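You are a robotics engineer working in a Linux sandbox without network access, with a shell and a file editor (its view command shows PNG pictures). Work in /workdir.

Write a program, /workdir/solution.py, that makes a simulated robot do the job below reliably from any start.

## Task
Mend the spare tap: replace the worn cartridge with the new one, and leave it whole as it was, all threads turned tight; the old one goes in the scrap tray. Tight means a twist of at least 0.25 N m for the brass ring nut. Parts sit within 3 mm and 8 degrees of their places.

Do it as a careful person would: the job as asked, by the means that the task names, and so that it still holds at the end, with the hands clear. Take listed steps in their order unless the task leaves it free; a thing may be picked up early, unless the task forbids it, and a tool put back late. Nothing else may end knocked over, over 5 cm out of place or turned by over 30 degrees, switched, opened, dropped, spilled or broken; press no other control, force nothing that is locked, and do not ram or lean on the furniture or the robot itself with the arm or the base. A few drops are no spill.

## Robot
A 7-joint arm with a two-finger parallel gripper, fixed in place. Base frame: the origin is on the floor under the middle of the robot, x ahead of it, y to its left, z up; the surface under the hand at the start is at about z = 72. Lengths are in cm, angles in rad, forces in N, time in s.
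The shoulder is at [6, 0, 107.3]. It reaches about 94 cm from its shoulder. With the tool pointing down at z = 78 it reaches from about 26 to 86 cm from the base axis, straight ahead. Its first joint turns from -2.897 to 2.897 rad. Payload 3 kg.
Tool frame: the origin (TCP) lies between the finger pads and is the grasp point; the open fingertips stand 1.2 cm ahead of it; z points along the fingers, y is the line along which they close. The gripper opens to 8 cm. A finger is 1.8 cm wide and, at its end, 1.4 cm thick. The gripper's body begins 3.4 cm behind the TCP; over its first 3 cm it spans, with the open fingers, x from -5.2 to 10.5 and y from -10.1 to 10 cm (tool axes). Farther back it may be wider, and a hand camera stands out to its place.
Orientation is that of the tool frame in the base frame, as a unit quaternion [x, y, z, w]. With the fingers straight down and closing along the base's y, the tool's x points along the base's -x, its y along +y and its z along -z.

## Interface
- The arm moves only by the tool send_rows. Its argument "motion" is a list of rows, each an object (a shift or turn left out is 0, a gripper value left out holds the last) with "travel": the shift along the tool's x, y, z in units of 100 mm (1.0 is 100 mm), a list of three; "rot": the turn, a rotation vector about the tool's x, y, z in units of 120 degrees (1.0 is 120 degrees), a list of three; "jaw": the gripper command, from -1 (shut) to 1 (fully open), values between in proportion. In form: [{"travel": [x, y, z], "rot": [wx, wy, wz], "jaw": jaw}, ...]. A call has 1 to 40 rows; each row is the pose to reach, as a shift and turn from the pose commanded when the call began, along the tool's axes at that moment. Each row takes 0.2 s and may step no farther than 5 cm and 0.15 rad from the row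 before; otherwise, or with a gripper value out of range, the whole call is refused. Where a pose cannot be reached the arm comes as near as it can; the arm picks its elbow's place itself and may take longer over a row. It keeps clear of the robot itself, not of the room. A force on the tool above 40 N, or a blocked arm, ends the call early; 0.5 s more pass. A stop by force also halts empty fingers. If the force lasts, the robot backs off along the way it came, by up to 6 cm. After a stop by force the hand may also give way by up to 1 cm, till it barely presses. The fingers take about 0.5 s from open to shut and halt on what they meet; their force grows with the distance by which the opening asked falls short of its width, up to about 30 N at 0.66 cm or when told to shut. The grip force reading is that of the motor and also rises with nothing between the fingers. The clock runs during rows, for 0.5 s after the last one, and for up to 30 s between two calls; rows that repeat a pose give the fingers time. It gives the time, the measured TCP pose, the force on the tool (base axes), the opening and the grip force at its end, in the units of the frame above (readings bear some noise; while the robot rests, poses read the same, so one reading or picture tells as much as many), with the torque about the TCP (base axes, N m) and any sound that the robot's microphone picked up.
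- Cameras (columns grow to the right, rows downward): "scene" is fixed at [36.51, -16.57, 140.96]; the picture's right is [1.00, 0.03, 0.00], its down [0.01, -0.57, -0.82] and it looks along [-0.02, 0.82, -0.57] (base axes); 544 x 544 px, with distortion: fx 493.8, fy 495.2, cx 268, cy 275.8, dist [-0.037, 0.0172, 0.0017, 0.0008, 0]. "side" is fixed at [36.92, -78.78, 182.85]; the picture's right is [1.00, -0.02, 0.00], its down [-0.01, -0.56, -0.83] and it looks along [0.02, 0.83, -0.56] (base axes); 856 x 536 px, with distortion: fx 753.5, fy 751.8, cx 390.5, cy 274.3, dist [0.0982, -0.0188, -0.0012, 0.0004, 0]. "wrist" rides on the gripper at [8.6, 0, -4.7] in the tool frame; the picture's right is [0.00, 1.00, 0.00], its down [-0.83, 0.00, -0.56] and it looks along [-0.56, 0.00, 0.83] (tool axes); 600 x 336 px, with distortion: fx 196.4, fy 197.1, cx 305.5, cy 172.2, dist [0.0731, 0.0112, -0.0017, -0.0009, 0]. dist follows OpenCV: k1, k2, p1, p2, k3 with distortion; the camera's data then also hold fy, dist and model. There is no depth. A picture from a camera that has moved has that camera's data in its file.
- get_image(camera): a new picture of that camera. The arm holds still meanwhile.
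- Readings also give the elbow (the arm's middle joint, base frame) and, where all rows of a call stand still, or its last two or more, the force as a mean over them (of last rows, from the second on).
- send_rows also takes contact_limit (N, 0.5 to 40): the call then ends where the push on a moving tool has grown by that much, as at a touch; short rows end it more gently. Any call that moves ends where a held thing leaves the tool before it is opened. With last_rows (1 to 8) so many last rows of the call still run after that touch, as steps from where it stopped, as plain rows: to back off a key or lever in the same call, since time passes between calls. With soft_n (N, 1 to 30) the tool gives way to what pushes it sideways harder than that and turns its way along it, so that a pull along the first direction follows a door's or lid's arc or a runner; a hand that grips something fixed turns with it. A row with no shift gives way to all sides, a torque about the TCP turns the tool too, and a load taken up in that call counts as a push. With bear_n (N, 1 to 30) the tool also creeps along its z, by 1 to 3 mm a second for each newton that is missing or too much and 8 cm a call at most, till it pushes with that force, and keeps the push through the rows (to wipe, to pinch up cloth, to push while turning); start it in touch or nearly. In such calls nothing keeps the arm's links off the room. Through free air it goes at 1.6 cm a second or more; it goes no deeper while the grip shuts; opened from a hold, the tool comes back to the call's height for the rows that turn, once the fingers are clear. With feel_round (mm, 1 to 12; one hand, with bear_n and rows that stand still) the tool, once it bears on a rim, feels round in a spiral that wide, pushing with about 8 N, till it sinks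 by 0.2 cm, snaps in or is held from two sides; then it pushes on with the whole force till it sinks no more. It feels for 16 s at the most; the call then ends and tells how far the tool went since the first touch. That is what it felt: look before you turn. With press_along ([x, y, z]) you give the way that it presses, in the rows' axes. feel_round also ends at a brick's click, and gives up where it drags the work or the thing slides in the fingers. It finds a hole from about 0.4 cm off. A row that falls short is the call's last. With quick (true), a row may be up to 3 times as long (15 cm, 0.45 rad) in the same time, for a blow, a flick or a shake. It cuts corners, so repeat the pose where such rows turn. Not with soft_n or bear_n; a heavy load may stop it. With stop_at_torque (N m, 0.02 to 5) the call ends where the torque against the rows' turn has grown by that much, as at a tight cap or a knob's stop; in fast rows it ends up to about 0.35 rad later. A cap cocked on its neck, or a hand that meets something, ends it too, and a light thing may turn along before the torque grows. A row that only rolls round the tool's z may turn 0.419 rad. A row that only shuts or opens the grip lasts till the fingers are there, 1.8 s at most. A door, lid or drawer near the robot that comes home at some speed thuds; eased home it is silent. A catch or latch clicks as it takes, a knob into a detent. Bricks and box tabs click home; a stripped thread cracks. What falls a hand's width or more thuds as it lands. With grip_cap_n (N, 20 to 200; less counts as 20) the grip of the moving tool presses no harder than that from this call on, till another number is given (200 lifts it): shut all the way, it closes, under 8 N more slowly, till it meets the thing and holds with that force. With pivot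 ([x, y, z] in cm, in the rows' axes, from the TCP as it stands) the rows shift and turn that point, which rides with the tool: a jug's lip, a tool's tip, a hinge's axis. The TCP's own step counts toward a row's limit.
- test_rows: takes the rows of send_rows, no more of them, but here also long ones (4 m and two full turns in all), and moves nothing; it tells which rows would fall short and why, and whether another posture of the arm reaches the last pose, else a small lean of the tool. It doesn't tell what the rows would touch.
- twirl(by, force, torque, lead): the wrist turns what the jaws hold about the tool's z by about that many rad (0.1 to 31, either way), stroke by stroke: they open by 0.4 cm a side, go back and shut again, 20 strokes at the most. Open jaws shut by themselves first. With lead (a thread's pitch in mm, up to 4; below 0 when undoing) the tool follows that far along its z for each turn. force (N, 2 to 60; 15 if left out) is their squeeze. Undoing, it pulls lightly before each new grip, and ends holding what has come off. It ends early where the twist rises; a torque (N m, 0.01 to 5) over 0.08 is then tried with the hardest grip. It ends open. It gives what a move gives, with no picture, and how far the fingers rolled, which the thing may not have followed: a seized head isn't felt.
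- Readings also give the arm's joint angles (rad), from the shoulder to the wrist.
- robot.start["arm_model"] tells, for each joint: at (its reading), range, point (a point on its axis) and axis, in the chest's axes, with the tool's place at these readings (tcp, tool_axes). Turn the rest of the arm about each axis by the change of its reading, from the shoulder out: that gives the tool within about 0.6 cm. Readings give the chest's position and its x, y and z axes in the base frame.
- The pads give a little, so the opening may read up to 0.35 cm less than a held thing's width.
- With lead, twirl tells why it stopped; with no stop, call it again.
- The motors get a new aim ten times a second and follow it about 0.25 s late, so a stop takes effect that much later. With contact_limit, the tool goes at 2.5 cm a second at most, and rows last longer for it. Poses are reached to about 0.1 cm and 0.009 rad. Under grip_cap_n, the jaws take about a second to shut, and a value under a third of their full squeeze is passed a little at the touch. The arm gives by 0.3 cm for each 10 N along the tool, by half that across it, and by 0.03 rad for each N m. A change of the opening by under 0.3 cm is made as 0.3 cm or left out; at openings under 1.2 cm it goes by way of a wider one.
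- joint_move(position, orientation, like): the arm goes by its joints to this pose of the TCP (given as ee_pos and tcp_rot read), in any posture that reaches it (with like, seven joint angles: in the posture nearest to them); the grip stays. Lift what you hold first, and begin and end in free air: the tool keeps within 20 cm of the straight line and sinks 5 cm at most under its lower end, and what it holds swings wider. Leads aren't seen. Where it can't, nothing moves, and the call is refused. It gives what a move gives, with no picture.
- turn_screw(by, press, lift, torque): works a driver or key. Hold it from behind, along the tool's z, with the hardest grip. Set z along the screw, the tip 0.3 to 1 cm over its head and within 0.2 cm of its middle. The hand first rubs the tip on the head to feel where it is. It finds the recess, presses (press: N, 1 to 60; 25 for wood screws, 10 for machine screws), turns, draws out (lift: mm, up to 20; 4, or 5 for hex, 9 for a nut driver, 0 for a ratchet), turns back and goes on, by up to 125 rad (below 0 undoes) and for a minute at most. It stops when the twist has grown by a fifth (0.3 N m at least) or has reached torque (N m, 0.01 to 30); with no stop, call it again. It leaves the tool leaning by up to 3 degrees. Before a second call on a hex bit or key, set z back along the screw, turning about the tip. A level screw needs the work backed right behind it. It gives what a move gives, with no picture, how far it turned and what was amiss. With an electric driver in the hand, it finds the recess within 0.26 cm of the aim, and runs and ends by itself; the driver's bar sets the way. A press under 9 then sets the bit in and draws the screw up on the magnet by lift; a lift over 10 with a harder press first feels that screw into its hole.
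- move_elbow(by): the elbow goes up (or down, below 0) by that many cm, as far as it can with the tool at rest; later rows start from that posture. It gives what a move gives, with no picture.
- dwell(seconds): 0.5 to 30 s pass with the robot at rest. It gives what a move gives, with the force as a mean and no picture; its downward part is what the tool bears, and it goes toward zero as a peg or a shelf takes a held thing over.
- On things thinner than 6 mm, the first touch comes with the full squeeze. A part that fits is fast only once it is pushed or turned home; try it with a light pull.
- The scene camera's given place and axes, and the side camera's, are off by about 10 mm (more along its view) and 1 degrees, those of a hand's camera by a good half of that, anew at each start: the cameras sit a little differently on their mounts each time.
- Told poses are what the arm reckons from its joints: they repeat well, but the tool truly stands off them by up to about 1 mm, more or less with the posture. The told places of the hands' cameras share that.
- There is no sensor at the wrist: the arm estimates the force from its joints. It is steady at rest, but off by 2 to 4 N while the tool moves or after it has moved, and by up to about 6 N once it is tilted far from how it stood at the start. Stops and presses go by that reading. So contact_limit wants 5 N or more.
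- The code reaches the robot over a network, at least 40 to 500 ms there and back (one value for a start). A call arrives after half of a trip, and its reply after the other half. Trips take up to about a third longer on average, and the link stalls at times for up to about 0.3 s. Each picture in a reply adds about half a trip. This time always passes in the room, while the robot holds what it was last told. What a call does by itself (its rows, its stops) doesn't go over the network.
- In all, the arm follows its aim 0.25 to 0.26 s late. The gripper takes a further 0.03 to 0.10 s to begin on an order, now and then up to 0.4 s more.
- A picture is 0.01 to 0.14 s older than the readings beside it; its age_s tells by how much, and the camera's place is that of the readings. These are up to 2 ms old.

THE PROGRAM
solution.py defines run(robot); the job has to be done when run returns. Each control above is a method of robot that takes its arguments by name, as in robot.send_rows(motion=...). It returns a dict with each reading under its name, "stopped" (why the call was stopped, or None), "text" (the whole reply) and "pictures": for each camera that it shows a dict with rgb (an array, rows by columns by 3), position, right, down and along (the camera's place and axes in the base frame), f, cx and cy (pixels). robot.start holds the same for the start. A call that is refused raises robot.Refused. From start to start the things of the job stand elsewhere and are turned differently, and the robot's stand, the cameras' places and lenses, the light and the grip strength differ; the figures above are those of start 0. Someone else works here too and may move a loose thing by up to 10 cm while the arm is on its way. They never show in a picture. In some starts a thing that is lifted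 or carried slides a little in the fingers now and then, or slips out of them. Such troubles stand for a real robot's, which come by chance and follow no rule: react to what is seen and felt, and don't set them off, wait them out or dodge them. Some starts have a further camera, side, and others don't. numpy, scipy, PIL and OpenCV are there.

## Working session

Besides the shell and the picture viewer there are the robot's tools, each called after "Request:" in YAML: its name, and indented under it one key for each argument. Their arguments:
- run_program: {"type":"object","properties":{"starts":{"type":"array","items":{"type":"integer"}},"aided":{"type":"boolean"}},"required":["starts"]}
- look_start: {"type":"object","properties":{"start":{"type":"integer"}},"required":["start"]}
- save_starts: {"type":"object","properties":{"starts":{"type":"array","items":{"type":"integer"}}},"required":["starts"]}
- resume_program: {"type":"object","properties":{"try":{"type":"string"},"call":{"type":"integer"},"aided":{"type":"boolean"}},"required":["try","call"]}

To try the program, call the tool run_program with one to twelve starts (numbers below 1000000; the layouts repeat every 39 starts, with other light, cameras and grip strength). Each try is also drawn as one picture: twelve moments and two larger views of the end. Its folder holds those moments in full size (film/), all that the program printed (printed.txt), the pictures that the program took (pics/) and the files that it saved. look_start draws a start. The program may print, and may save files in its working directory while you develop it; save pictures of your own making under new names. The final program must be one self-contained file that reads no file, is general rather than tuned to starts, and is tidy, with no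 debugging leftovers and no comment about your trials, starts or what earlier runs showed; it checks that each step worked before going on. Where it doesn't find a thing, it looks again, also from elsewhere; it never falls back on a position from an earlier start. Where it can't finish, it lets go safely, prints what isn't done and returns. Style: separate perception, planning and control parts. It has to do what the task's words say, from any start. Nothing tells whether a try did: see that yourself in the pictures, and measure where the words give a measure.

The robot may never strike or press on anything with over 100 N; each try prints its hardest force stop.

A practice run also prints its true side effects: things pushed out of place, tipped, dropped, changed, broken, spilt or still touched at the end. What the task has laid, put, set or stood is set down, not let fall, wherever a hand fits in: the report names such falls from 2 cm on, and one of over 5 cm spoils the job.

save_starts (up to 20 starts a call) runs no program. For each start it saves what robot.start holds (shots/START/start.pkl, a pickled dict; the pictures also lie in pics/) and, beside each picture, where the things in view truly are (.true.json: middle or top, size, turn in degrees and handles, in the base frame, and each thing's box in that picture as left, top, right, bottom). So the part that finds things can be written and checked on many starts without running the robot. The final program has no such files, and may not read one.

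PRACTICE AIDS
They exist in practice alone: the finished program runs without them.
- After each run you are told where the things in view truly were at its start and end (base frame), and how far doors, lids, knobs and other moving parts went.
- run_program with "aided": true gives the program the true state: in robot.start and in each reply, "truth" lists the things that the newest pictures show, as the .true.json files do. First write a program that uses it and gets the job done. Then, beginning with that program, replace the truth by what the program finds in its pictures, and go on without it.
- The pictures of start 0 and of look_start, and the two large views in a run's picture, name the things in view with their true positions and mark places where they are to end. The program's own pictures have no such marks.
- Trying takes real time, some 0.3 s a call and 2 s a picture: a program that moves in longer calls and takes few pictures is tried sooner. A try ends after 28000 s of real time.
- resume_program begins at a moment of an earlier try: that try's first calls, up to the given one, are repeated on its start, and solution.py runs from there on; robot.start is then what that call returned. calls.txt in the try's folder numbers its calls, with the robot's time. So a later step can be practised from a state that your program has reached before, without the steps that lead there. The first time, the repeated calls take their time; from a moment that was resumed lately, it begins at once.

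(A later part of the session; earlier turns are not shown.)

```bash
cd /workdir; ls; ls dev src; wc -l src/*; cat dev/build.sh
```

```text
dev
log.txt
pics
runs
shots
solution.py
src
src_bak_029
start0
tmp_list.py
v
dev:
a1.py
a2.py
alib.py
ba.py
bind.py
build.sh
cal.pkl
col.py
dl.py
drop.py
e1.py
e10.py
e11.py
e12.py
e13.py
e14.py
e15.py
e16.py
e17.py
e2.py
e3.py
e4.py
e5.py
e6.py
e7.py
e8.py
e9.py
ed.py
exp_head.py
falls.py
fit0.py
keep_solution.py
ld.py
lg.sh
mk.sh
mont.py
ov0.py
ov1.py
ov2.py
proxy.py
resume.cfg
resume.py
sm.sh
t1.py
t10.py
t11.py
t12.py
t13.py
t14.py
t15.py
t16.py
t17.py
t18.py
t19.py
t2.py
t20.py
t21.py
t22.py
t23.py
t24.py
t3.py
t30.py
t31.py
t32.py
t33.py
t34.py
t35.py
t36.py
t4.py
t5.py
t6.py
t7.py
t8.py
t9.py
tz.sh
unused.py
us.py
x0.npy
xlib.py

src:
s0_head.py
s1_shapes.py
s2_see.py
s3_parts.py
s4_plan.py
s5_control.py
s6_job.py
   91 src/s0_head.py
  217 src/s1_shapes.py
  145 src/s2_see.py
  232 src/s3_parts.py
  356 src/s4_plan.py
  280 src/s5_control.py
  329 src/s6_job.py
 1650 total
#!/bin/bash
# build.sh [extra dev files]
cd /workdir; cat src/s*.py > solution.py; for f in "$@"; do cat dev/$f >> solution.py; done
```

```bash
cd /workdir; cat src/s6_job.py
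```

```text
class Job:
    """The steps of the repair."""

    def __init__(self, robot):
        self.arm = Arm(robot)
        self.scout = Scout(self.arm)
        self.engaged = THREAD

    @property
    def scene(self):
        return self.scout.scene

    def see_through(self, step, part):
        """Repeats a step till it tells that it is done, finding the part again whenever it gets lost."""
        for _ in range(ATTEMPTS):
            try:
                if step(part):
                    return
            except Lost as lost:
                self.recover(part, lost)
        raise Trouble(f"the {part.name} would not go where it should")

    def recover(self, part, lost):
        """Looks for a part; one that isn't seen nearby is first taken to have fallen back onto the tap."""
        self.withdraw()
        if part in self.scene.stack:
            self.scene.stack.remove(part)
        if self.scout.locate(part, lost.near):
            return
        if not lost.not_on_tap:
            self.scene.stack.append(part)
        elif not self.scout.locate(part, lost.near, far=True):
            raise Trouble(f"the {part.name} could not be found")

    def withdraw(self):
        self.arm.follow([backed(self.arm.stance, 3), drawn_in(backed(self.arm.stance, APPROACH))], CARRY_PACE)
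        if self.arm.opening < OPEN - 0.3:
            self.arm.jaws(OPEN)

    def ready(self, part):
        """The way to take a part for fitting, if it stands ready for that."""
        if part in self.scene.loose and (part is not NEW or self.scene.rib_seen):
            return fitting_load(part, self.scene)
        return None

    def set_aside(self, part):
        """Gets a part off the tap and upright where it can be taken for fitting."""
        if part in self.scene.stack:
            self.take_off(part)
            self.put_down(parking_spots(part, self.scene, self.arm.pose.p))
        elif not self.ready(part):
            self.stand_up(part)
        return self.ready(part) is not None

    def scrap(self, part):
        """Tells whether a part lies in the tray, or else takes it there; from the tap it goes round the spout."""
        self.scout.measure_tray()
        if self.scene.in_tray(part):
            return True
        if part in self.scene.stack:
            self.take_off(part)
            self.scout.travel(np.r_[self.scene.bench.tap.world([3, -10.5, 7]), self.arm.stance[3:]])
            self.put_down(tray_spots(self.scene))
        elif not self.carry(part, tray_spots(self.scene), upright=False):
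            self.stand_up(part)
        return False

    def install(self, part):
        """Puts a part on the tap and makes it fast; one that won't go is set aside and measured anew."""
        arm, load = self.arm, self.ready(part)
        if load is None:
            self.set_aside(part)
            return False
        self.scout.measure_tap()
        self.pick(load)
        if not self.insert(part, fitting_stance(part, load.grip, self.scene)):
            self.pull_free()
            self.put_down(parking_spots(part, self.scene, arm.pose.p))
            raise Lost(self.scene.loose[part].p)
        self.scene.stack.append(part)
        fast = self.screw_down() if part is NUT else self.press_home(part)
        self.withdraw()
        return fast

    def take_off(self, part):
        """Takes a part off the tap; one that has fallen back onto it may be perched above its seat."""
        arm, scene = self.arm, self.scene
        self.scout.measure_tap()
        holds = [part.hold] + [(height, width) for x, height, width in part.other_holds if x == 0]
        loads = [Load(part, Pose(height * UP, tool_axes([0, 0, 0])), width) for height, width in holds]
        stance = fitting_stance(part, loads[0].grip, scene)
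        if part is NUT:
            stance[3] += wrist_angle(stance) - 95
        self.scout.travel(stance)
        for perch in (0, 1.3, 2.6, 0):
            arm.feel(raised(stance, perch), limit=8, pace=0.8)
            if arm.close_on(*loads):
                break
        else:
            raise Lost(stance[:3], not_on_tap=True)
        if part is NUT:
            self.unscrew()
        self.pull_free()
        scene.stack.remove(part)

    def pull_free(self):
        """Lifts the held part a little and checks that it rises without the tap coming along."""
        arm, low = self.arm, self.arm.stance
        for _ in range(3):
            arm.follow([raised(low, 0.9)], 0.3)
            if arm.force[2] < -8:
                break
            if arm.stance[2] > low[2] + 0.6:
                return
        arm.feel(low)
        arm.let_go(OPEN)
        raise Lost(low[:3])

    def on_thread(self):
        """Whether the held nut withstands a light pull; if not, it stays lifted."""
        arm, low = self.arm, self.arm.stance
        if arm.feel(raised(low, 0.8), pace=0.1) or arm.stance[2] > low[2] + 0.4:
            return False
        arm.follow([low], TOUCH_PACE)
        return True

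    def unscrew(self):
        """Turns the held nut back, stroke by stroke, till a light pull lifts it.

        At the thread's start it may bind; then the stroke ends, lest the tap turn along, and a short
        turn the other way eases it.
        """
        arm, load = self.arm, self.arm.load
        for _ in range(12):
            if self.engaged < -40 and not self.on_thread():
                return
            if arm.wrist < 0:
                arm.let_go(6.5)
                arm.roll(arm.wrist - 109, 0, 22)
                if not arm.close_on(load):
                    raise Lost(arm.pose.p)
            guard = {"stop_at_torque": 0.3} if self.engaged < 150 else {}
            stroke = min(arm.wrist + 200, 290)
            turned = arm.roll(stroke, THREAD_LEAD, 15, **guard)
            if turned < stroke - 60:
                turned += arm.roll(-30, THREAD_LEAD, 15)
            self.engaged -= turned
        arm.let_go(OPEN)
        raise Trouble("the ring nut would not come off")

    def pick(self, load):
        """Takes up a loose part, looking again on the way down in case it has been moved."""
        arm, part = self.arm, load.part
        stance = stance_of(self.scene.loose[part] @ load.grip)
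        self.scout.travel(backed(stance, APPROACH))
        if load.opening < OPEN:
            arm.jaws(load.opening)
        just_clear = 2.0 - load.grip.local(part.fine.points)[:, 2].min()
        for back in (APPROACH, min(just_clear, APPROACH - 1.5)):
            arm.follow([backed(stance, back)], CARRY_PACE)
            self.scout.confirm(part)
        arm.feel(stance, limit=8, pace=0.6)
        if np.linalg.norm(arm.pose.p - stance[:3]) > 0.5 or not arm.close_on(load):
            raise Lost(arm.pose.p)
        del self.scene.loose[part]

    def stand_up(self, part):
        """Brings a loose part nearer to upright at a bare spot; if it is hemmed in, room is made first."""
        middle = self.scene.loose[part].world(part.centre)
        if not self.carry(part, parking_spots(part, self.scene, middle), upright=True):
            raise Lost(middle if self.clear_round(part) else middle + self.nudge(part))

    def carry(self, part, spots, upright):
        """Takes a part to one of the spots by the best way that the arm can follow; tells whether there was one."""
        arm, scene = self.arm, self.scene
        relief, left_behind = Relief(scene), Relief(scene, part)
        ways = (islice(shifts(part, scene, spots, upright, range(0, 360, step)), 20) for step in (15, 4))
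        for load, options in chain.from_iterable(ways):
            pick = stance_of(scene.loose[part] @ load.grip)
            there = [*relief.route(arm.stance, backed(pick, APPROACH), OPEN, None), pick]
            for landing in options if arm.can_follow(there) else []:
                if arm.can_follow([*there, *left_behind.route(pick, landing.stance, load.width, load), landing.stance]):
                    self.pick(load)
                    self.land(landing)
                    return True
        return False

    def clear_round(self, part):
        """Carries off another part that lies close to this one; tells whether any was tried."""
        middle = self.scene.loose[part].world(part.centre)
        for other in self.scene.neighbours(part):
            spots = [spot for spot in parking_spots(other, self.scene, middle) if np.linalg.norm(spot - middle) > 16]
            try:
                if self.carry(other, spots, upright=True):
                    return True
            except Lost as lost:
                self.recover(other, lost)
                return True
        return False

    def nudge(self, part):
        """Pushes a part towards open ground with the shut fingers, if there is a way; gives the push."""
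        arm, scene = self.arm, self.scene
        for first, last in nudges(part, scene):
            above = backed(first, APPROACH)
            if arm.can_follow([*Relief(scene).route(arm.stance, above, OPEN, None), first, last]):
                self.scout.travel(above)
                arm.jaws(0)
                arm.follow([above], CARRY_PACE)
                if arm.feel(first, limit=8, pace=0.6):
                    arm.feel(last, limit=10)
                return (last - first)[:3]
        return np.zeros(3)

    def put_down(self, spots):
        """Sets the held part down at the first of the spots that will do, without tilting it."""
        arm, scene = self.arm, self.scene
        azimuths = scene.bench.mat.yaw + np.array([0, 180, -90, -45])
        azimuths = azimuths[np.argsort(np.abs(wrap(azimuths - arm.stance[3])))]
        options = list(landings(arm.load, stance_of(arm.load.grip)[4], azimuths, spots, scene, Relief(scene)))
        if not options:
            raise Trouble(f"there is no room to put the {arm.load.part.name} down")
        self.land(min(options, key=lambda landing: landing.drop))

    def land(self, landing):
        """Lowers the held part till it touches, lets it go and sees how it has come to rest."""
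        arm, load = self.arm, self.arm.load
        self.scout.travel(landing.stance)
        arm.feel(raised(landing.stance, -1.2 if landing.drop < 0.1 else 0))
        arm.let_go(opening_for(load.width))
        if landing.pose.tilt > 2 or landing.drop > 0.3 or load.part is NEW:
            raise Lost(landing.pose.world(load.part.centre))
        self.scene.loose[load.part] = standing(landing.pose.p, landing.pose.yaw)
        self.withdraw()
        self.scout.confirm(load.part)

    def insert(self, part, home):
        """Lowers the held part onto the tap, feeling for the way in; tells whether it went down.

        A nut that has slid in the fingers seems to stop short, so there a light pull decides.
        """
        arm = self.arm
        rest = raised(home, THREAD_LEAD * THREAD / 360) if part is NUT else home
        self.scout.travel(rest)
        arm.sounds.clear()
        arm.feel(raised(rest, -0.6))
        if arm.stance[2] < rest[2] + 0.4 or (part is NUT and self.on_thread()):
            return True
        arm.send([{}] * 3, bear_n=8, feel_round=4)
        return arm.stance[2] < rest[2] + (0.4 if part is NUT else 0.8)

    def press_home(self, part):
        """Pushes a part onto its seat and lets go; the dome and the lever must be heard to snap in."""
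        arm = self.arm
        arm.send([{}] * 10, bear_n=16, soft_n=3)
        if part is not NEW and not arm.heard("snap"):
            arm.send([{}] * 10, bear_n=30, soft_n=3)
        arm.let_go(opening_for(arm.load.width))
        return part is NEW or arm.heard("snap")

    def screw_down(self):
        """Runs the nut down most of its thread, then tightens it; tells whether both worked."""
        arm, load = self.arm, replace(self.arm.load, grip=Pose(NUT.hold[0] * UP, tool_axes([0, 0, 0])))
        arm.let_go(OPEN)
        self.scout.measure_tap()
        stance = fitting_stance(NUT, load.grip, self.scene)
        self.scout.travel(stance)
        arm.feel(raised(stance, THREAD_LEAD * THREAD / 360), limit=8, pace=0.8)
        self.engaged = 0.0
        for _ in range(3):
            self.engaged += arm.twirl(THREAD - 60 - self.engaged)
            if self.engaged > THREAD - 180:
                return self.tighten(load)
        return False

    def tighten(self, load):
        """Turns the nut on in small steps, watching the torque against its reading at rest."""
        arm = self.arm
        for _ in range(3):
            at_rest = [arm.twist]
            arm.roll(arm.wrist + 80, 0, 22)
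            at_rest.append(arm.twist)
            if not arm.close_on(load):
                return False
            zero, peak = np.mean([*at_rest, arm.twist]), 0.0
            for _ in range(80):
                before = arm.twist
                self.engaged = min(self.engaged - arm.roll(-2, THREAD_LEAD, 2), THREAD)
                peak = max(peak, (before + arm.twist) / 2 - zero)
                if peak >= TORQUE_SOUGHT:
                    break
            arm.let_go(OPEN)
            if peak >= TORQUE_ENOUGH:
                return True
        return False

    def stand_clear(self):
        """Sets down whatever is still held and lifts the hand away from the work."""
        arm = self.arm
        if arm.load:
            try:
                self.put_down(parking_spots(arm.load.part, self.scene, arm.pose.p))
            except (Trouble, Lost):
                if arm.load:
                    arm.feel(raised(arm.stance, TABLE_Z - arm.stance[2]))
        arm.let_go(OPEN)
        if self.scene:
            self.withdraw()
            self.scout.travel(downward(self.scene.bench.tap.world([0, -14, 32]), self.scene.bench.tap.yaw - 90))


def run(robot):
    job = Job(robot)
    steps = [(f"take off the {part.name}", job.set_aside, part) for part in (LEVER, DOME, NUT)]
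    steps += [("put the worn cartridge in the scrap tray", job.scrap, WORN)]
    steps += [(f"fit the {part.name}", job.install, part) for part in (NEW, NUT, DOME, LEVER)]
    try:
        job.scout.survey()
        while steps:
            job.see_through(*steps[0][1:])
            print("Done:", steps.pop(0)[0])
    except Exception as trouble:
        print(f"Stopped: {trouble}. Not done:", "; ".join(step[0] for step in steps))
    try:
        job.stand_clear()
    except (Trouble, Lost, robot.Refused) as trouble:
        print(f"The hand could not be taken clear: {trouble}")
```

```bash
cd /workdir; cat src/s0_head.py src/s5_control.py
```

```text
"""Mend the spare tap: strip it, change the cartridge and build it up again.

Lengths are in cm and angles in degrees unless a name says otherwise. The file has four parts:
the shapes of the things, perception, planning and control.
"""
from dataclasses import dataclass, replace
from itertools import chain, islice, product

import cv2
import numpy as np
from scipy.ndimage import gaussian_filter1d, maximum_filter1d
from scipy.optimize import least_squares
from scipy.spatial.transform import Rotation

UP = np.array([0.0, 0.0, 1.0])


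class Trouble(Exception):
    """A step did not work and cannot be put right."""


def unit(vector):
    return vector / (np.linalg.norm(vector, axis=-1, keepdims=True) + 1e-12)


def heading(azimuth):
    """The level direction at this azimuth."""
    return np.array([np.cos(np.radians(azimuth)), np.sin(np.radians(azimuth)), 0.0])


def azimuth_of(vector):
    return float(np.degrees(np.arctan2(vector[1], vector[0])))


def wrap(angle, period=360.0):
    return (angle + period / 2) % period - period / 2


def turn(axis, angle):
    """Rotation matrices about one axis, for one angle or many."""
    return Rotation.from_rotvec(np.multiply.outer(np.radians(angle), axis)).as_matrix()


def at_height(point, z):
    return np.array([point[0], point[1], z])


def lattice(*axes):
    return np.stack(np.meshgrid(*axes, indexing="ij"), -1).reshape(-1, len(axes))


def span(half, step):
    count = int(round(half / step))
    return step * np.arange(-count, count + 1)


@dataclass
class Pose:
    """A frame: its origin and its axes (as columns)."""

    p: np.ndarray
    R: np.ndarray

    def __matmul__(self, other):
        return Pose(self.p + self.R @ other.p, self.R @ other.R)

    def inverse(self):
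        return Pose(-self.R.T @ self.p, self.R.T)

    def world(self, points):
        return np.asarray(points, float) @ self.R.T + self.p

    def local(self, points):
        return (np.asarray(points, float) - self.p) @ self.R

    def shifted(self, by):
        return Pose(self.p + by, self.R)

    @property
    def yaw(self):
        return azimuth_of(self.R[:, 0])

    @property
    def tilt(self):
        return float(np.degrees(np.arccos(np.clip(self.R[2, 2], -1, 1))))


def standing(point, yaw):
    return Pose(np.asarray(point, float), turn(UP, yaw))




# ----------------------------------------------------------------------------------------------
# Control
# ----------------------------------------------------------------------------------------------

FREE_PACE, CARRY_PACE, TOUCH_PACE = 3.5, 1.8, 0.4
THREAD, THREAD_LEAD = 1080.0, 0.2
TORQUE_SOUGHT, TORQUE_ENOUGH = 0.55, 0.42  # N m; both leave room for noise over the 0.25 asked for
SURVEY = ((2, -8, 32, -90), (0, -8, 22, -90), (-3, 0, 28, 0), (0, 0, 27, -90), (0, 0, 27, 180))
ATTEMPTS = 22


class Lost(Exception):
    """A part is no longer where it was thought to be."""

    def __init__(self, near, not_on_tap=False):
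        super().__init__("a part went astray")
        self.near, self.not_on_tap = near, not_on_tap


class Arm:
    """The robot's controls and its latest readings."""

    def __init__(self, robot):
        self.robot, self.load, self.sounds = robot, None, []
        self.note(robot.start)

    def note(self, reply):
        self.pose = Pose(np.array(reply["ee_pos"], float), Rotation.from_quat(reply["tcp_rot"]).as_matrix())
        self.elbow_swing, self.wrist = np.degrees(reply["joint angles"])[[2, 6]]
        self.stance = stance_of(self.pose, self.wrist)
        self.opening, self.force = reply["gripper_width"], np.array(reply["ft_force"], float)
        self.twist = reply["wrist_torque"][2]
        self.sounds += [line for line in reply.get("text", "").splitlines() if line.startswith("heard")]
        if self.load and self.opening < 0.3:
            self.load = None
            raise Lost(self.pose.p)
        return reply

    def heard(self, sound):
        return any(sound in line for line in self.sounds)

    def send(self, rows, **options):
        return self.note(self.robot.send_rows(motion=rows, **options))

    def row(self, stance):
        step = self.pose.inverse() @ frame_of(stance)
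        turned = Rotation.from_matrix(step.R).as_rotvec(degrees=True)
        return {"travel": (step.p / 10).tolist(), "rot": (turned / 120).tolist()}

    def can_follow(self, stances):
        rows = [self.row(each) for each in spaced([self.stance, *stances], 3.0, 12.0, most=40)[1:]]
        try:
            return "fall short" not in self.robot.test_rows(motion=rows)["text"]
        except self.robot.Refused:
            return False

    def follow(self, stances, pace, **options):
        """Goes through the stances at `pace` cm a row; tells whether it was not stopped on the way."""
        steps = spaced([self.stance, *stances], pace, 7.0)[1:]
        for batch in np.array_split(steps, 1 + len(steps) // 39):
            if self.send([self.row(each) for each in [*batch, batch[-1]]], **options)["stopped"]:
                return False
            if np.linalg.norm(self.pose.p - batch[-1][:3]) > 1.5:
                return False
        return True

    def feel(self, stance, limit=6, pace=TOUCH_PACE):
        """Goes gently towards a stance; tells whether it got there without meeting anything."""
        return self.follow([stance], pace, contact_limit=limit)

    def straighten(self):
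        """Brings the elbow back over the line from the shoulder to the tool, which stays where it is."""
        posture = np.radians([azimuth_of(self.pose.p - SHOULDER), 0, 0, 115, 0, 65, self.wrist])
        self.note(self.robot.joint_move(position=self.pose.p.tolist(), like=posture.tolist(),
                                        orientation=Rotation.from_matrix(self.pose.R).as_quat().tolist()))

    def jaws(self, opening):
        self.send([{"jaw": opening / 4 - 1}] * 3)

    def close_on(self, *loads):
        """Shuts the fingers; tells whether they hold one of these, going by its width, or else opens them."""
        before = self.opening
        self.jaws(0)
        self.load = next((load for load in loads if -0.4 < self.opening - load.width < 0.35), None)
        if self.load is None:
            self.jaws(min(before, OPEN))
        return self.load is not None

    def let_go(self, opening):
        """Takes the push off the tool, then opens."""
        self.load = None
        if self.force[2] > 8:
            self.follow([raised(self.stance, 0.02 * self.force[2])], TOUCH_PACE)
        self.jaws(opening)

    def roll(self, angle, lead, step, **options):
        """Turns the downward tool about the vertical, following a thread of this lead; tells how far it turned."""
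        before = self.stance[3]
        angles = np.linspace(0, angle, int(np.ceil(abs(angle) / step - 1e-6)) + 1)[1:] if abs(angle) > 0.1 else [0.0]
        self.send([{"travel": [0, 0, -lead * each / 3600], "rot": [0, 0, -each / 120]} for each in angles], **options)
        return self.stance[3] - before

    def twirl(self, angle):
        """Screws the nut down with a light grip, till it resists; tells how far the fingers turned."""
        reply = self.note(self.robot.twirl(by=float(np.radians(angle)), force=15, lead=10 * THREAD_LEAD))
        return abs(np.degrees(float(reply.get("fingers rolled", np.radians(angle)))))

    def picture(self, camera="wrist"):
        return self.robot.get_image(camera=camera)["pictures"][camera]


class Scout:
    """Takes the hand's camera round and keeps the scene up to date."""

    def __init__(self, arm):
        self.arm, self.mount, self.wood, self.scene = arm, np.zeros(6), None, None
        self.found_unmoved = None

    def travel(self, goal):
        """Goes round everything to over `goal`; an elbow that has swung aside is first put right, high up."""
        arm = self.arm
        if abs(arm.elbow_swing) > 70 and not arm.load:
            self.cross(overhead(azimuth_of(arm.pose.p - SHOULDER)))
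            arm.straighten()
        self.cross(goal)

    def cross(self, goal):
        """Follows a route to over `goal`; held up on the way, it tries again from higher up."""
        arm, relief = self.arm, Relief(self.scene)
        pace = CARRY_PACE if arm.load else FREE_PACE
        for _ in range(3):
            if arm.follow(relief.route(arm.stance, goal, arm.opening, arm.load), pace):
                return
            goal = raised(goal, 3)
            arm.follow([drawn_in(raised(arm.stance, 3))], CARRY_PACE)
        raise Trouble("the arm was held up on its way")

    def view(self):
        return View(self.arm.picture(), self.mount, map(self.arm.pose.world, fingers(self.arm.opening)))

    def view_from(self, point, azimuth):
        self.travel(downward(point, azimuth))
        return self.view()

    def graded(self, views, part):
        """The views, made ready for finding this part."""
        scene = self.scene
        clutter = [cloud[::7] for cloud in scene.fixtures()] + [scene.bench.tap.world(TAP_TOP)] + scene.clouds(part)
        for view in views:
            grade_colours(view, self.wood, scene.bench, clutter)
        return views

    def find_mat(self):
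        """Rough poses of the mat: from where the hand is, and then from a look all round."""
        arm = self.arm
        views = [View(arm.picture("scene")), self.view()]
        yield search_mat(views, arm.pose.p)
        for bearing in (25, 55, 85):
            stance = overhead(bearing)
            arm.follow([raised(arm.stance, max(stance[2] - arm.stance[2], 0)), stance], FREE_PACE)
            views.append(self.view())
        yield search_mat(views, overhead(55)[:3])

    def survey(self):
        """Measures the bench and the camera's mount, and finds the new cartridge."""
        for mat in self.find_mat():
            views = mat and self.measure_bench(mat)
            if views:
                break
        else:
            raise Trouble("the tap was not found")
        bench = self.scene.bench
        self.wood = wood_colour(views[0], bench.mat)
        self.scene.bare = [spot for spot in bench.mat.world(TABLE_SPOTS) if is_bare(views, self.wood, spot)]
        self.scene.bare += list(bench.mat.world(MAT_SPOTS))
        place = bench.mat.world([-16, 0, 0])
        sighting = find_part(NEW, self.graded(views, NEW), bench, place, 13)
        if sighting.credible and find_rib(views, sighting.pose.p) is not None:
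            self.record(NEW, sighting.pose, views)
        elif not (self.locate(NEW, sighting.pose.p if sighting.credible else place)
                  or self.locate(NEW, place, far=True)):
            raise Trouble("the new cartridge was not found")

    def measure_bench(self, mat):
        """Looks at the mat from several sides; gives the views if they show it and the block."""
        def set_up(mat, block):
            self.scene = Scene(Bench(mat, block, mat @ standing(TRAY_ON_MAT, 0)))

        set_up(mat, mat.shifted(MAT.height * UP))
        views = []
        for *point, azimuth in SURVEY:
            tap = self.scene.bench.tap
            views.append(self.view_from(tap.world(point), tap.yaw + azimuth))
            if len(views) == 1:
                mat, mat_fit = search_slab(views[0], MAT, mat, views[0].green, 8, 10)
                block, block_fit = search_slab(views[0], BLOCK, mat.shifted(MAT.height * UP), 1 - views[0].green, 8, 14)
                if min(mat_fit, block_fit) < 0.25:
                    return None
                set_up(mat, block)
        fitted = fit_slabs(views, [MAT, BLOCK], [mat, block], self.mount, True)
        if fitted is None:
            return None
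        set_up(*fitted[0])
        self.mount = fitted[1]
        return views

    def measure_tap(self):
        """Finds the tap anew, for it slides on the mat while it is worked on."""
        bench = self.scene.bench
        for point, reach, twist in (([0, 0, 23], 1.6, 20), ([0, -8, 27], 11, 20), ([0, -6, 30], 5, 70)):
            view = self.view_from(bench.tap.world(point), bench.tap.yaw - 90)
            block, fit = search_slab(view, BLOCK, bench.block, 1 - view.green, reach, twist)
            fitted = fit > 0.25 and fit_slabs([view], [BLOCK], [block], self.mount, False)
            if fitted:
                bench.block = fitted[0][0]
                return
        raise Trouble("the tap could not be measured")

    def measure_tray(self):
        bench = self.scene.bench
        for point in ([-5, -3, 25], [-5, -8, 32]):
            view = self.view_from(bench.tray.world(point), bench.mat.yaw - 90)
            tray, fit = search_slab(view, TRAY, bench.tray, view.red, 11, 20)
            if fit > 0.3:
                bench.tray = tray
                return
        raise Trouble("the scrap tray was not found")

    def record(self, part, pose, views):
        """Notes where a part lies; the new cartridge's turn counts as known only once its rib was seen."""
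        self.scene.loose[part] = pose
        if part is NEW:
            rib = find_rib(views, pose.p) if pose.tilt < 5 else None
            if rib is None and pose.tilt < 5:
                rib = find_rib(views + self.views_round(pose.p, aside=13), pose.p)
            self.scene.rib_seen = rib is not None
            if self.scene.rib_seen:
                self.scene.loose[part] = standing(pose.p, rib)

    def views_round(self, point, aside=0):
        """Views of a place from three sides; with the hand `aside`, from farther out and between those."""
        tap = self.scene.bench.tap.p
        point = at_height(point, tap[2] + (22.5 if np.linalg.norm((point - tap)[:2]) < 22 else 17))
        azimuths = azimuth_of(point - SHOULDER) + WRIST_ZERO - np.array([84, -36, -156])
        return [self.view_from(point + aside * heading(azimuth + 95), azimuth)
                for azimuth in azimuths[::1 if self.arm.wrist > -36 else -1]]

    def look_round(self, part, point):
        """Looks at a place from three sides; gives the views and what they show of the part."""
        views = self.graded(self.views_round(point), part)
        return views, find_part(part, views, self.scene.bench, point, 12)

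    def locate(self, part, near, far=False):
        """Searches the table for a part around a point, or `far` and wide; tells whether it was found."""
        before = self.scene.loose.pop(part, None)
        places = self.scene.bench.mat.world(lattice(span(36, 18), [-27, -10, 7], [0.0]))
        distances = np.linalg.norm((places - near)[:, :2], axis=1)
        for point in places[np.argsort(distances)] if far else [near]:
            views, sighting = self.look_round(part, point)
            middle = sighting.pose.world(part.centre)
            if sighting.credible and np.linalg.norm((middle - point)[:2]) > 5:
                views, sighting = self.look_round(part, middle)
            if sighting.credible and self.scene.bench.within(sighting.pose.p):
                self.record(part, sighting.pose, views)
                if before and np.linalg.norm(before.p - sighting.pose.p) < 0.5:
                    self.found_unmoved = self.scene.loose[part]
                return True
        return False

    def confirm(self, part):
        """Checks from where the hand is that a part lies as thought, unless a single view can't be trusted to."""
        pose = self.scene.loose[part]
        if blends_in(part, pose) or pose is self.found_unmoved:
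            return
        sighting = find_again(part, self.graded([self.view()], part)[0], self.scene.bench, pose)
        moved = np.linalg.norm(sighting.pose.p - pose.p) > (1.1 if part is LEVER else 0.8)
        if moved or abs(wrap(sighting.pose.yaw - pose.yaw)) > 3.5 or not sighting.credible:
            raise Lost(pose.world(part.centre))
```

```bash
cd /workdir; cat dev/resume.py dev/resume.cfg dev/proxy.py dev/drop.py dev/sm.sh dev/lg.sh dev/tz.sh; sed -n 160,172p runs/055_start148/calls.txt | cut -c1-200
```

```text
# ---- development: begin in the middle of a job ----
def _run(robot):
    job = Job(robot); cfg = eval(open('/workdir/dev/resume.cfg').read())
    if cfg.get('open'): job.arm.jaws(OPEN); job.withdraw()
    job.scout.scene = None
    mat = standing(np.r_[cfg['tap'], 72] + 2 * heading(-45), -45)
    views = job.scout.measure_bench(mat); sc = job.scene
    job.scout.wood = wood_colour(views[0], sc.bench.mat)
    sc.bare = list(sc.bench.mat.world(TABLE_SPOTS)) + list(sc.bench.mat.world(MAT_SPOTS))
    sc.stack = cfg['stack']; job.engaged = cfg.get('engaged', THREAD)
    for part, (u, v, z, yaw) in cfg['loose'].items(): sc.loose[part] = standing(sc.bench.tap.world([u, v, z]), yaw)
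    sc.rib_seen = True
    for name, part in cfg['steps']:
        job.see_through(getattr(job, name), part); print('Done', name, part.name)
    job.stand_clear()
dict(tap=[40.6,60.45], stack=[WORN,NUT,DOME], loose={LEVER:(0,-19.5,-1,-45), NEW:(-15,-4,0,-95)}, steps=[('set_aside',DOME)])


# ---- development recorder ----
import pickle, traceback, time as _time, builtins, sys
np.set_printoptions(precision=2, suppress=True, linewidth=200)
_log = open('log.txt', 'w')
def log(*a): builtins.print(*a, file=_log, flush=True)
NAMES = {LEVER: 'chrome lever', DOME: 'chrome dome', NUT: 'brass ring nut', WORN: 'worn cartridge', NEW: 'new cartridge'}
MID = {LEVER: [4.05, 0, 2.15], DOME: [0, 0, 1.3], NUT: [0, 0, .95], WORN: [0.1, 0, 3.45], NEW: [0.1, 0, 3.45]}
class Proxy:
    def __init__(s, robot):
        s.robot, s.start, s.Refused, s.truth, s.n, s.k, s.job = robot, robot.start, robot.Refused, {}, 0, 0, None
        s.last = robot.start; s.see(robot.start)
    def see(s, rep):
        t = rep.get('truth') or []
        for th in (t['things'] if isinstance(t, dict) else t): s.truth['floor' if 'top' in th else th['name']] = th
    def __getattr__(s, name):
        def call(**kw):
            who = '<'.join([f.name for f in traceback.extract_stack()[::-1] if f.name not in ('call', 'send', 'follow', 'picture', 'view', '<listcomp>', 'wrapped', 'view_from', 'cross', 'views_round')][:3])
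            s.k += 1; rep = getattr(s.robot, name)(**kw); s.see(rep)
            if name == 'get_image':
                pc = rep['pictures'][kw['camera']]; f = 'p%03d_%s' % (s.n, who.split('<')[0]); s.n += 1
                open(f + '.png', 'wb').write(cv2.imencode('.png', pc['rgb'][..., ::-1])[1].tobytes())
                a = s.job.arm
                pickle.dump({'pic': {k: v for k, v in pc.items() if k != 'rgb'}, 'ee': a.pose.p, 'R': a.pose.R, 'w': a.opening, 'truth': dict(s.truth)}, open(f + '.pkl', 'wb'))
                log('%3d     pic' % s.k, f)
            elif name == 'test_rows': log('%3d     test' % s.k, rep['text'].split('(')[0][:24], rep['text'].partition('(')[2][:50])
            else:
                P = Pose(np.array(rep['ee_pos'], float), Rotation.from_quat(rep['tcp_rot']).as_matrix()); q7 = np.degrees(rep['joint angles'][6]); st = stance_of(P, q7)
                sc = s.job.scene; loc = sc.bench.tap.local(P.p) + [0, 0, 73] if sc else P.p
                extra = [t for t in rep['text'].split('\n')[7:] if not t.startswith(('joint', 'elbow', 'chest', 'stopped', 'mean', 'grasp_f', 'stops so far'))]
                h = ''; ld = s.job.arm.load
                if ld and NAMES[ld.part] in s.truth and 'truth' in rep:
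                    t = s.truth[NAMES[ld.part]]; h = 'off%s tilt %d' % (P.local(t['centre']) - ld.grip.local(MID[ld.part]), t['tilt'])
                log('%3d t%.0f %-28s n%d %s %s q3 %.0f q7 %.0f F%s w %.2f' % (s.k, rep['time_s'], who, len(kw.get('motion', [])), loc, np.round(st[3:]).astype(int), np.degrees(rep['joint angles'][2]), q7, np.round(rep['ft_force']).astype(int), rep['gripper_width']), h, 'Tz %.2f' % rep['wrist_torque'][2] if 'tighten' in who or 'unscrew' in who else '', (rep.get('stopped') or '')[:60], extra or '')
            return rep
        return call
def _trace(cls, name, show):
    inner = getattr(cls, name)
    def wrapped(self, *a, **k):
        t0 = _time.process_time()
        try: out = inner(self, *a, **k)
        except Lost as e: log('      ##', name, 'LOST', e.near); raise
        log('      ##', name, show(self, out, *a), '%.1fs' % (_time.process_time() - t0)); return out
    setattr(cls, name, wrapped)
def _part(sc, part):
    P = sc.loose.get(part); t = PX.truth.get(NAMES[part])
    if P is None: return part.name + ' not loose'
    s = '%s at %s yaw %.0f tilt %.0f' % (part.name, sc.bench.tap.local(P.p), P.yaw, P.tilt)
    if t and AIDED: s += ' | err %s yaw %.0f tilt %d' % (P.world(MID[part]) - t['centre'], wrap(P.yaw - t['yaw'] + (90 if part in (NEW, WORN) else 0)) * part.keyed, t['tilt'])
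    return s
def _tap(sc):
    t = PX.truth.get('spare tap'); T = sc.bench.tap; s = 'tap %s yaw %.1f' % (T.p, T.yaw)
    if t and AIDED: s += ' | err %s %.1f' % ((T.p - t['centre'] + 5.25 * heading(t['yaw']))[:2], wrap(T.yaw - t['yaw']))
    return s
_trace(Scout, 'confirm', lambda s, o, part: _part(s.scene, part))
_trace(Scout, 'locate', lambda s, o, part, *a: _part(s.scene, part) + ' rib %s' % s.scene.rib_seen)
_trace(Scout, 'look_round', lambda s, o, part, *a: 'support %.1f tilt %.0f' % (o[1].support, o[1].pose.tilt))
_trace(Scout, 'measure_tap', lambda s, o: _tap(s.scene))
_trace(Scout, 'survey', lambda s, o: '%s mount %s bare %d; %s rib %s' % (_tap(s.scene), s.mount, len(s.scene.bare), _part(s.scene, NEW), s.scene.rib_seen))
for _n in ('set_aside', 'scrap', 'install'): _trace(Job, _n, lambda s, o, part: '======== %s %s' % (part.name, o))
_fa = find_again
def find_again(*a):
    o = _fa(*a); log('      ## find_again support %.1f moved %s' % (o.support, o.pose.p - a[3].p)); return o
_init = Job.__init__
def _job(self, robot): robot.job = self; _init(self, robot)
Job.__init__ = _job
_run = run
def run(robot):
    global PX, AIDED
    PX = Proxy(robot); AIDED = bool(PX.truth)
    try: _run(PX)
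    except Exception: log(traceback.format_exc()); raise
    finally:
        for k in list(NAMES.values()) + ['spare tap']: log(PX.truth.get(k))
_st = Job.see_through
def _see_through(self, *a):
    try: return _st(self, *a)
    except Trouble: raise
    except Exception: log(traceback.format_exc()); raise
Job.see_through = _see_through
_trace(Job, 'clear_round', lambda s, o, part: '%s %s LOST?' % (part.name, o))


# ---- development: deliberate drops ----
DROP_RATE, DROP_MAX = 0.3, 3
_ga = Proxy.__getattr__
def _getattr(s, name):
    call = _ga(s, name)
    if name != 'send_rows': return call
    if 'dice' not in s.__dict__: s.dice = np.random.default_rng(int(abs(s.start['ee_pos'][0] * 1e4) + np.sum(s.start['pictures']['wrist']['rgb'][::50, ::50], dtype=int))); s.drops = 0
    def wrapped(**kw):
        rows = kw['motion']
        if s.job.arm.load and len(rows) > 12 and len(kw) == 1 and abs(rows[-1]['travel'][0]) + abs(rows[-1]['travel'][1]) > 0.3 and s.drops < DROP_MAX and s.dice.random() < DROP_RATE:
            k = int(s.dice.integers(1, len(rows))); s.drops += 1
            log('      !!!! DROP', s.job.arm.load.part.name, 'row', k, 'of', len(rows))
            call(motion=rows[:k] + [dict(rows[k], jaw=min(s.job.arm.opening + 1.0, 8) / 4 - 1)] + [rows[k]] * 4)
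            return call(motion=[{'jaw': -1}] * 3)
        return call(**kw)
    return wrapped
Proxy.__getattr__ = _getattr
#!/bin/bash
# summary of unusual events in runs
for r in "$@"; do echo "=== $r  $(grep -c Done $r/printed.txt) done; $(grep -v Done $r/printed.txt | head -3 | cut -c1-150)"; /workdir/dev/lg.sh $r/log.txt | grep -E 'LOST|DROP|## locate|left the tool|False [0-9]|Traceback|Error|out of reach|passed its limit|^ [0-9]+ t[0-9]+ insert<' | grep -v 'install LOST\|set_aside LOST\|scrap LOST' | cut -c1-150; done
#!/bin/bash
# compact log: lg.sh file
grep -v ' pic ' "$1" | sed -E 's/ +/ /g; s/stopped in row/stop/; s/the force on the tool changed.*/force/; s/\[ /[/g; s/<see_through//; s/..stops so far.*//; s/new cartridge/new/; s/worn cartridge/worn/' | cut -c1-170
#!/bin/bash
# torque readings while tightening
for r in "$@"; do echo -n "$r: "; grep -E 'tighten|twirl<' $r/log.txt | python3 -c "
import sys,re
out=[]
for l in sys.stdin:
    m=re.search(r'Tz (-?[\d.]+)',l); q=re.search(r'q7 (-?\d+)',l); w=re.search(r' w ([\d.]+)',l)
    if 'twirl<' in l: out.append('TW'+re.search(r'rolled: (-?[\d.]+)',l).group(1))
    elif 'close_on' in l: out.append('| grip(%s q%s)'%(m.group(1),q.group(1)))
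    elif 'let_go' in l: out.append('open(%s)'%m.group(1))
    elif ' n40 ' in l: out.append('stop(q%s %s)'%(q.group(1),m.group(1)))
    elif ' n1 ' in l and m: out.append(m.group(1).replace('0.','.'))
print(' '.join(out))"; grep -E '## measure_tap' $r/log.txt | sed -E 's/.*yaw (-?[0-9.]+).*/\1/' | tr '\n' ' '; echo; done
160 354.5 s get_image
161 356.3 s send_rows
162 356.5 s get_image
163 358.7 s send_rows
164 360.3 s send_rows
165 366.1 s send_rows
166 370.4 s send_rows
167 387.7 s send_rows
168 389.4 s send_rows
169 393.2 s send_rows
170 395.2 s send_rows
171 397.0 s send_rows
172 398.3 s send_rows
```

```bash
cd /workdir; dev/lg.sh runs/055_start148/log.txt | awk '$1>=150 && $1<=185 || /##/' | sed -n '/^ *15[0-9] /,/^ *185 /p' | head -60; sed -n 1,3p runs/055_start148/calls.txt
```

```text
150 t335 insert<install n3 [0.12 -0.13 88.58] [316 0 1] q3 29 q7 -61 F[1 0 1] w 0.82 stop 3: it sank and bears again, or is held from t ['the tool went since the first to
151 t338 press_home<install n10 [0.07 0.01 88.52] [316 0 0] q3 29 q7 -62 F[-1 -3 16] w 0.82 
152 t339 let_go<press_home<install n2 [0.06 0.03 88.53] [316 0 0] q3 29 q7 -61 F[0 -2 11] w 0.82 
153 t341 jaws<let_go<press_home n3 [0.06 0. 88.55] [316 0 0] q3 29 q7 -61 F[0 -2 1] w 4.03 
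154 t343 withdraw<install n5 [0.12 -0.15 94.93] [316 0 0] q3 30 q7 -62 F[0 -1 0] w 4.03 
155 t344 jaws<withdraw<install n3 [0.12 -0.14 94.92] [316 0 0] q3 30 q7 -62 F[0 -1 0] w 8.00 
 ## install ======== new True 1.2s
156 t348 travel<measure_tap<install n15 [0.02 0.02 96.03] [225 0 0] q3 16 q7 23 F[0 0 2] w 8.00 
 ## measure_tap tap [40.71 67.47 73. ] yaw -44.9 0.3s
158 t353 travel<pick<install n19 [-22.02 -19.47 80.64] [315 0 0] q3 30 q7 -32 F[0 0 1] w 8.00 
159 t354 pick<install n2 [-22.01 -19.46 80.67] [315 0 0] q3 30 q7 -32 F[0 0 1] w 8.00 
 ## find_again support 12.0 moved [-0.01 -0.13 0.01]
 ## confirm ring nut at [-21.99 -19.48 -1. ] yaw -45 tilt 0 0.3s
161 t356 pick<install n4 [-21.95 -19.47 76.01] [315 0 1] q3 27 q7 -31 F[-1 0 2] w 8.00 
 ## find_again support 11.5 moved [-0.03 -0.15 0.01]
 ## confirm ring nut at [-21.99 -19.48 -1. ] yaw -45 tilt 0 0.3s
163 t359 feel<pick<install n5 [-21.96 -19.47 73.66] [315 0 0] q3 26 q7 -31 F[-1 0 1] w 8.00 
164 t360 jaws<close_on<pick n3 [-22. -19.47 73.65] [315 0 0] q3 26 q7 -32 F[-1 0 1] w 4.72 
165 t366 travel<insert<install n25 [-0.01 -0.03 93.34] [226 0 0] q3 14 q7 22 F[0 -1 0] w 4.65 
166 t370 feel<insert<install n20 [-0.02 0.02 87.02] [225 0 0] q3 13 q7 23 F[0 0 3] w 4.65 stop 18: force
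167 t388 insert<install n3 [-0.46 -0.62 87.02] [226 0 0] q3 13 q7 23 F[-4 11 8] w 4.65 ['the tool went since the first touch: [-0.77, -0.14, 0.0]']
168 t389 pull_free<install n5 [-0.35 -0.74 87.12] [226 0 -1] q3 13 q7 23 F[-4 6 -3] w 4.65 
169 t393 travel<land<put_down n26 [-8.25 -6.89 87.12] [224 -2 0] q3 13 q7 34 F[0 1 -16] w 4.67 stop 15: the force on the tool passed its limit at 
170 t395 travel<land<put_down n3 [-8.23 -6.94 90.11] [224 -2 0] q3 14 q7 34 F[0 -1 -20] w 4.65 
171 t397 travel<land<put_down n18 [-8.96 -6.69 86.99] [224 -5 1] q3 12 q7 37 F[0 0 -17] w 4.70 stop 6: the force on the tool passed its limit at 
172 t398 travel<land<put_down n3 [-8.82 -6.62 89.98] [224 -5 1] q3 12 q7 36 F[0 -1 -19] w 4.67 
173 t400 travel<land<put_down n16 [-9.05 -6.68 86.91] [223 -7 2] q3 11 q7 39 F[0 -2 -18] w 4.67 stop 6: the force on the tool passed its limit at 
174 t401 travel<land<put_down n3 [-8.98 -6.57 89.67] [223 -7 1] q3 12 q7 38 F[-1 -1 -20] w 4.67 
175 t403 travel<land<put_down n17 [-9.4 -6.62 86.77] [223 -8 1] q3 10 q7 40 F[-2 -2 -14] w 4.70 stop 6: the force on the tool passed its limit at 
176 t405 travel<land<put_down n3 [-9.31 -6.64 89.51] [223 -8 2] q3 11 q7 40 F[0 0 -20] w 4.67 
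177 t406 travel<land<put_down n17 [-9.55 -6.69 86.7 ] [222 -9 2] q3 9 q7 42 F[1 1 -16] w 4.70 stop 6: the force on the tool passed its limit at 
178 t408 travel<land<put_down n3 [-9.53 -6.62 89.42] [222 -9 2] q3 10 q7 41 F[0 0 -20] w 4.70 
179 t410 travel<land<put_down n16 [-9.71 -6.69 86.5 ] [222 -10 2] q3 9 q7 43 F[1 1 -17] w 4.70 stop 6: the force on the tool passed its limit at 
180 t411 travel<land<put_down n3 [-9.64 -6.6 89.26] [222 -11 2] q3 10 q7 42 F[0 1 -20] w 4.70 
181 t414 feel<stand_clear<run n23 [-9.7 -6.68 86.3 ] [222 -11 2] q3 9 q7 43 F[0 2 -17] w 4.70 stop 9: force
182 t416 jaws<let_go<stand_clear n3 [-9.66 -6.68 86.2 ] [222 -11 2] q3 9 q7 43 F[1 -1 0] w 8.00 
183 t417 withdraw<stand_clear<run n5 [-9.9 -7.92 93.04] [222 -11 2] q3 10 q7 43 F[1 -1 -1] w 8.00 
184 t420 travel<stand_clear<run n8 [-0.04 -14.09 104.98] [225 0 0] q3 14 q7 24 F[0 0 1] w 8.00 
1 2.4 s get_image
2 2.7 s get_image
3 7.3 s send_rows
```

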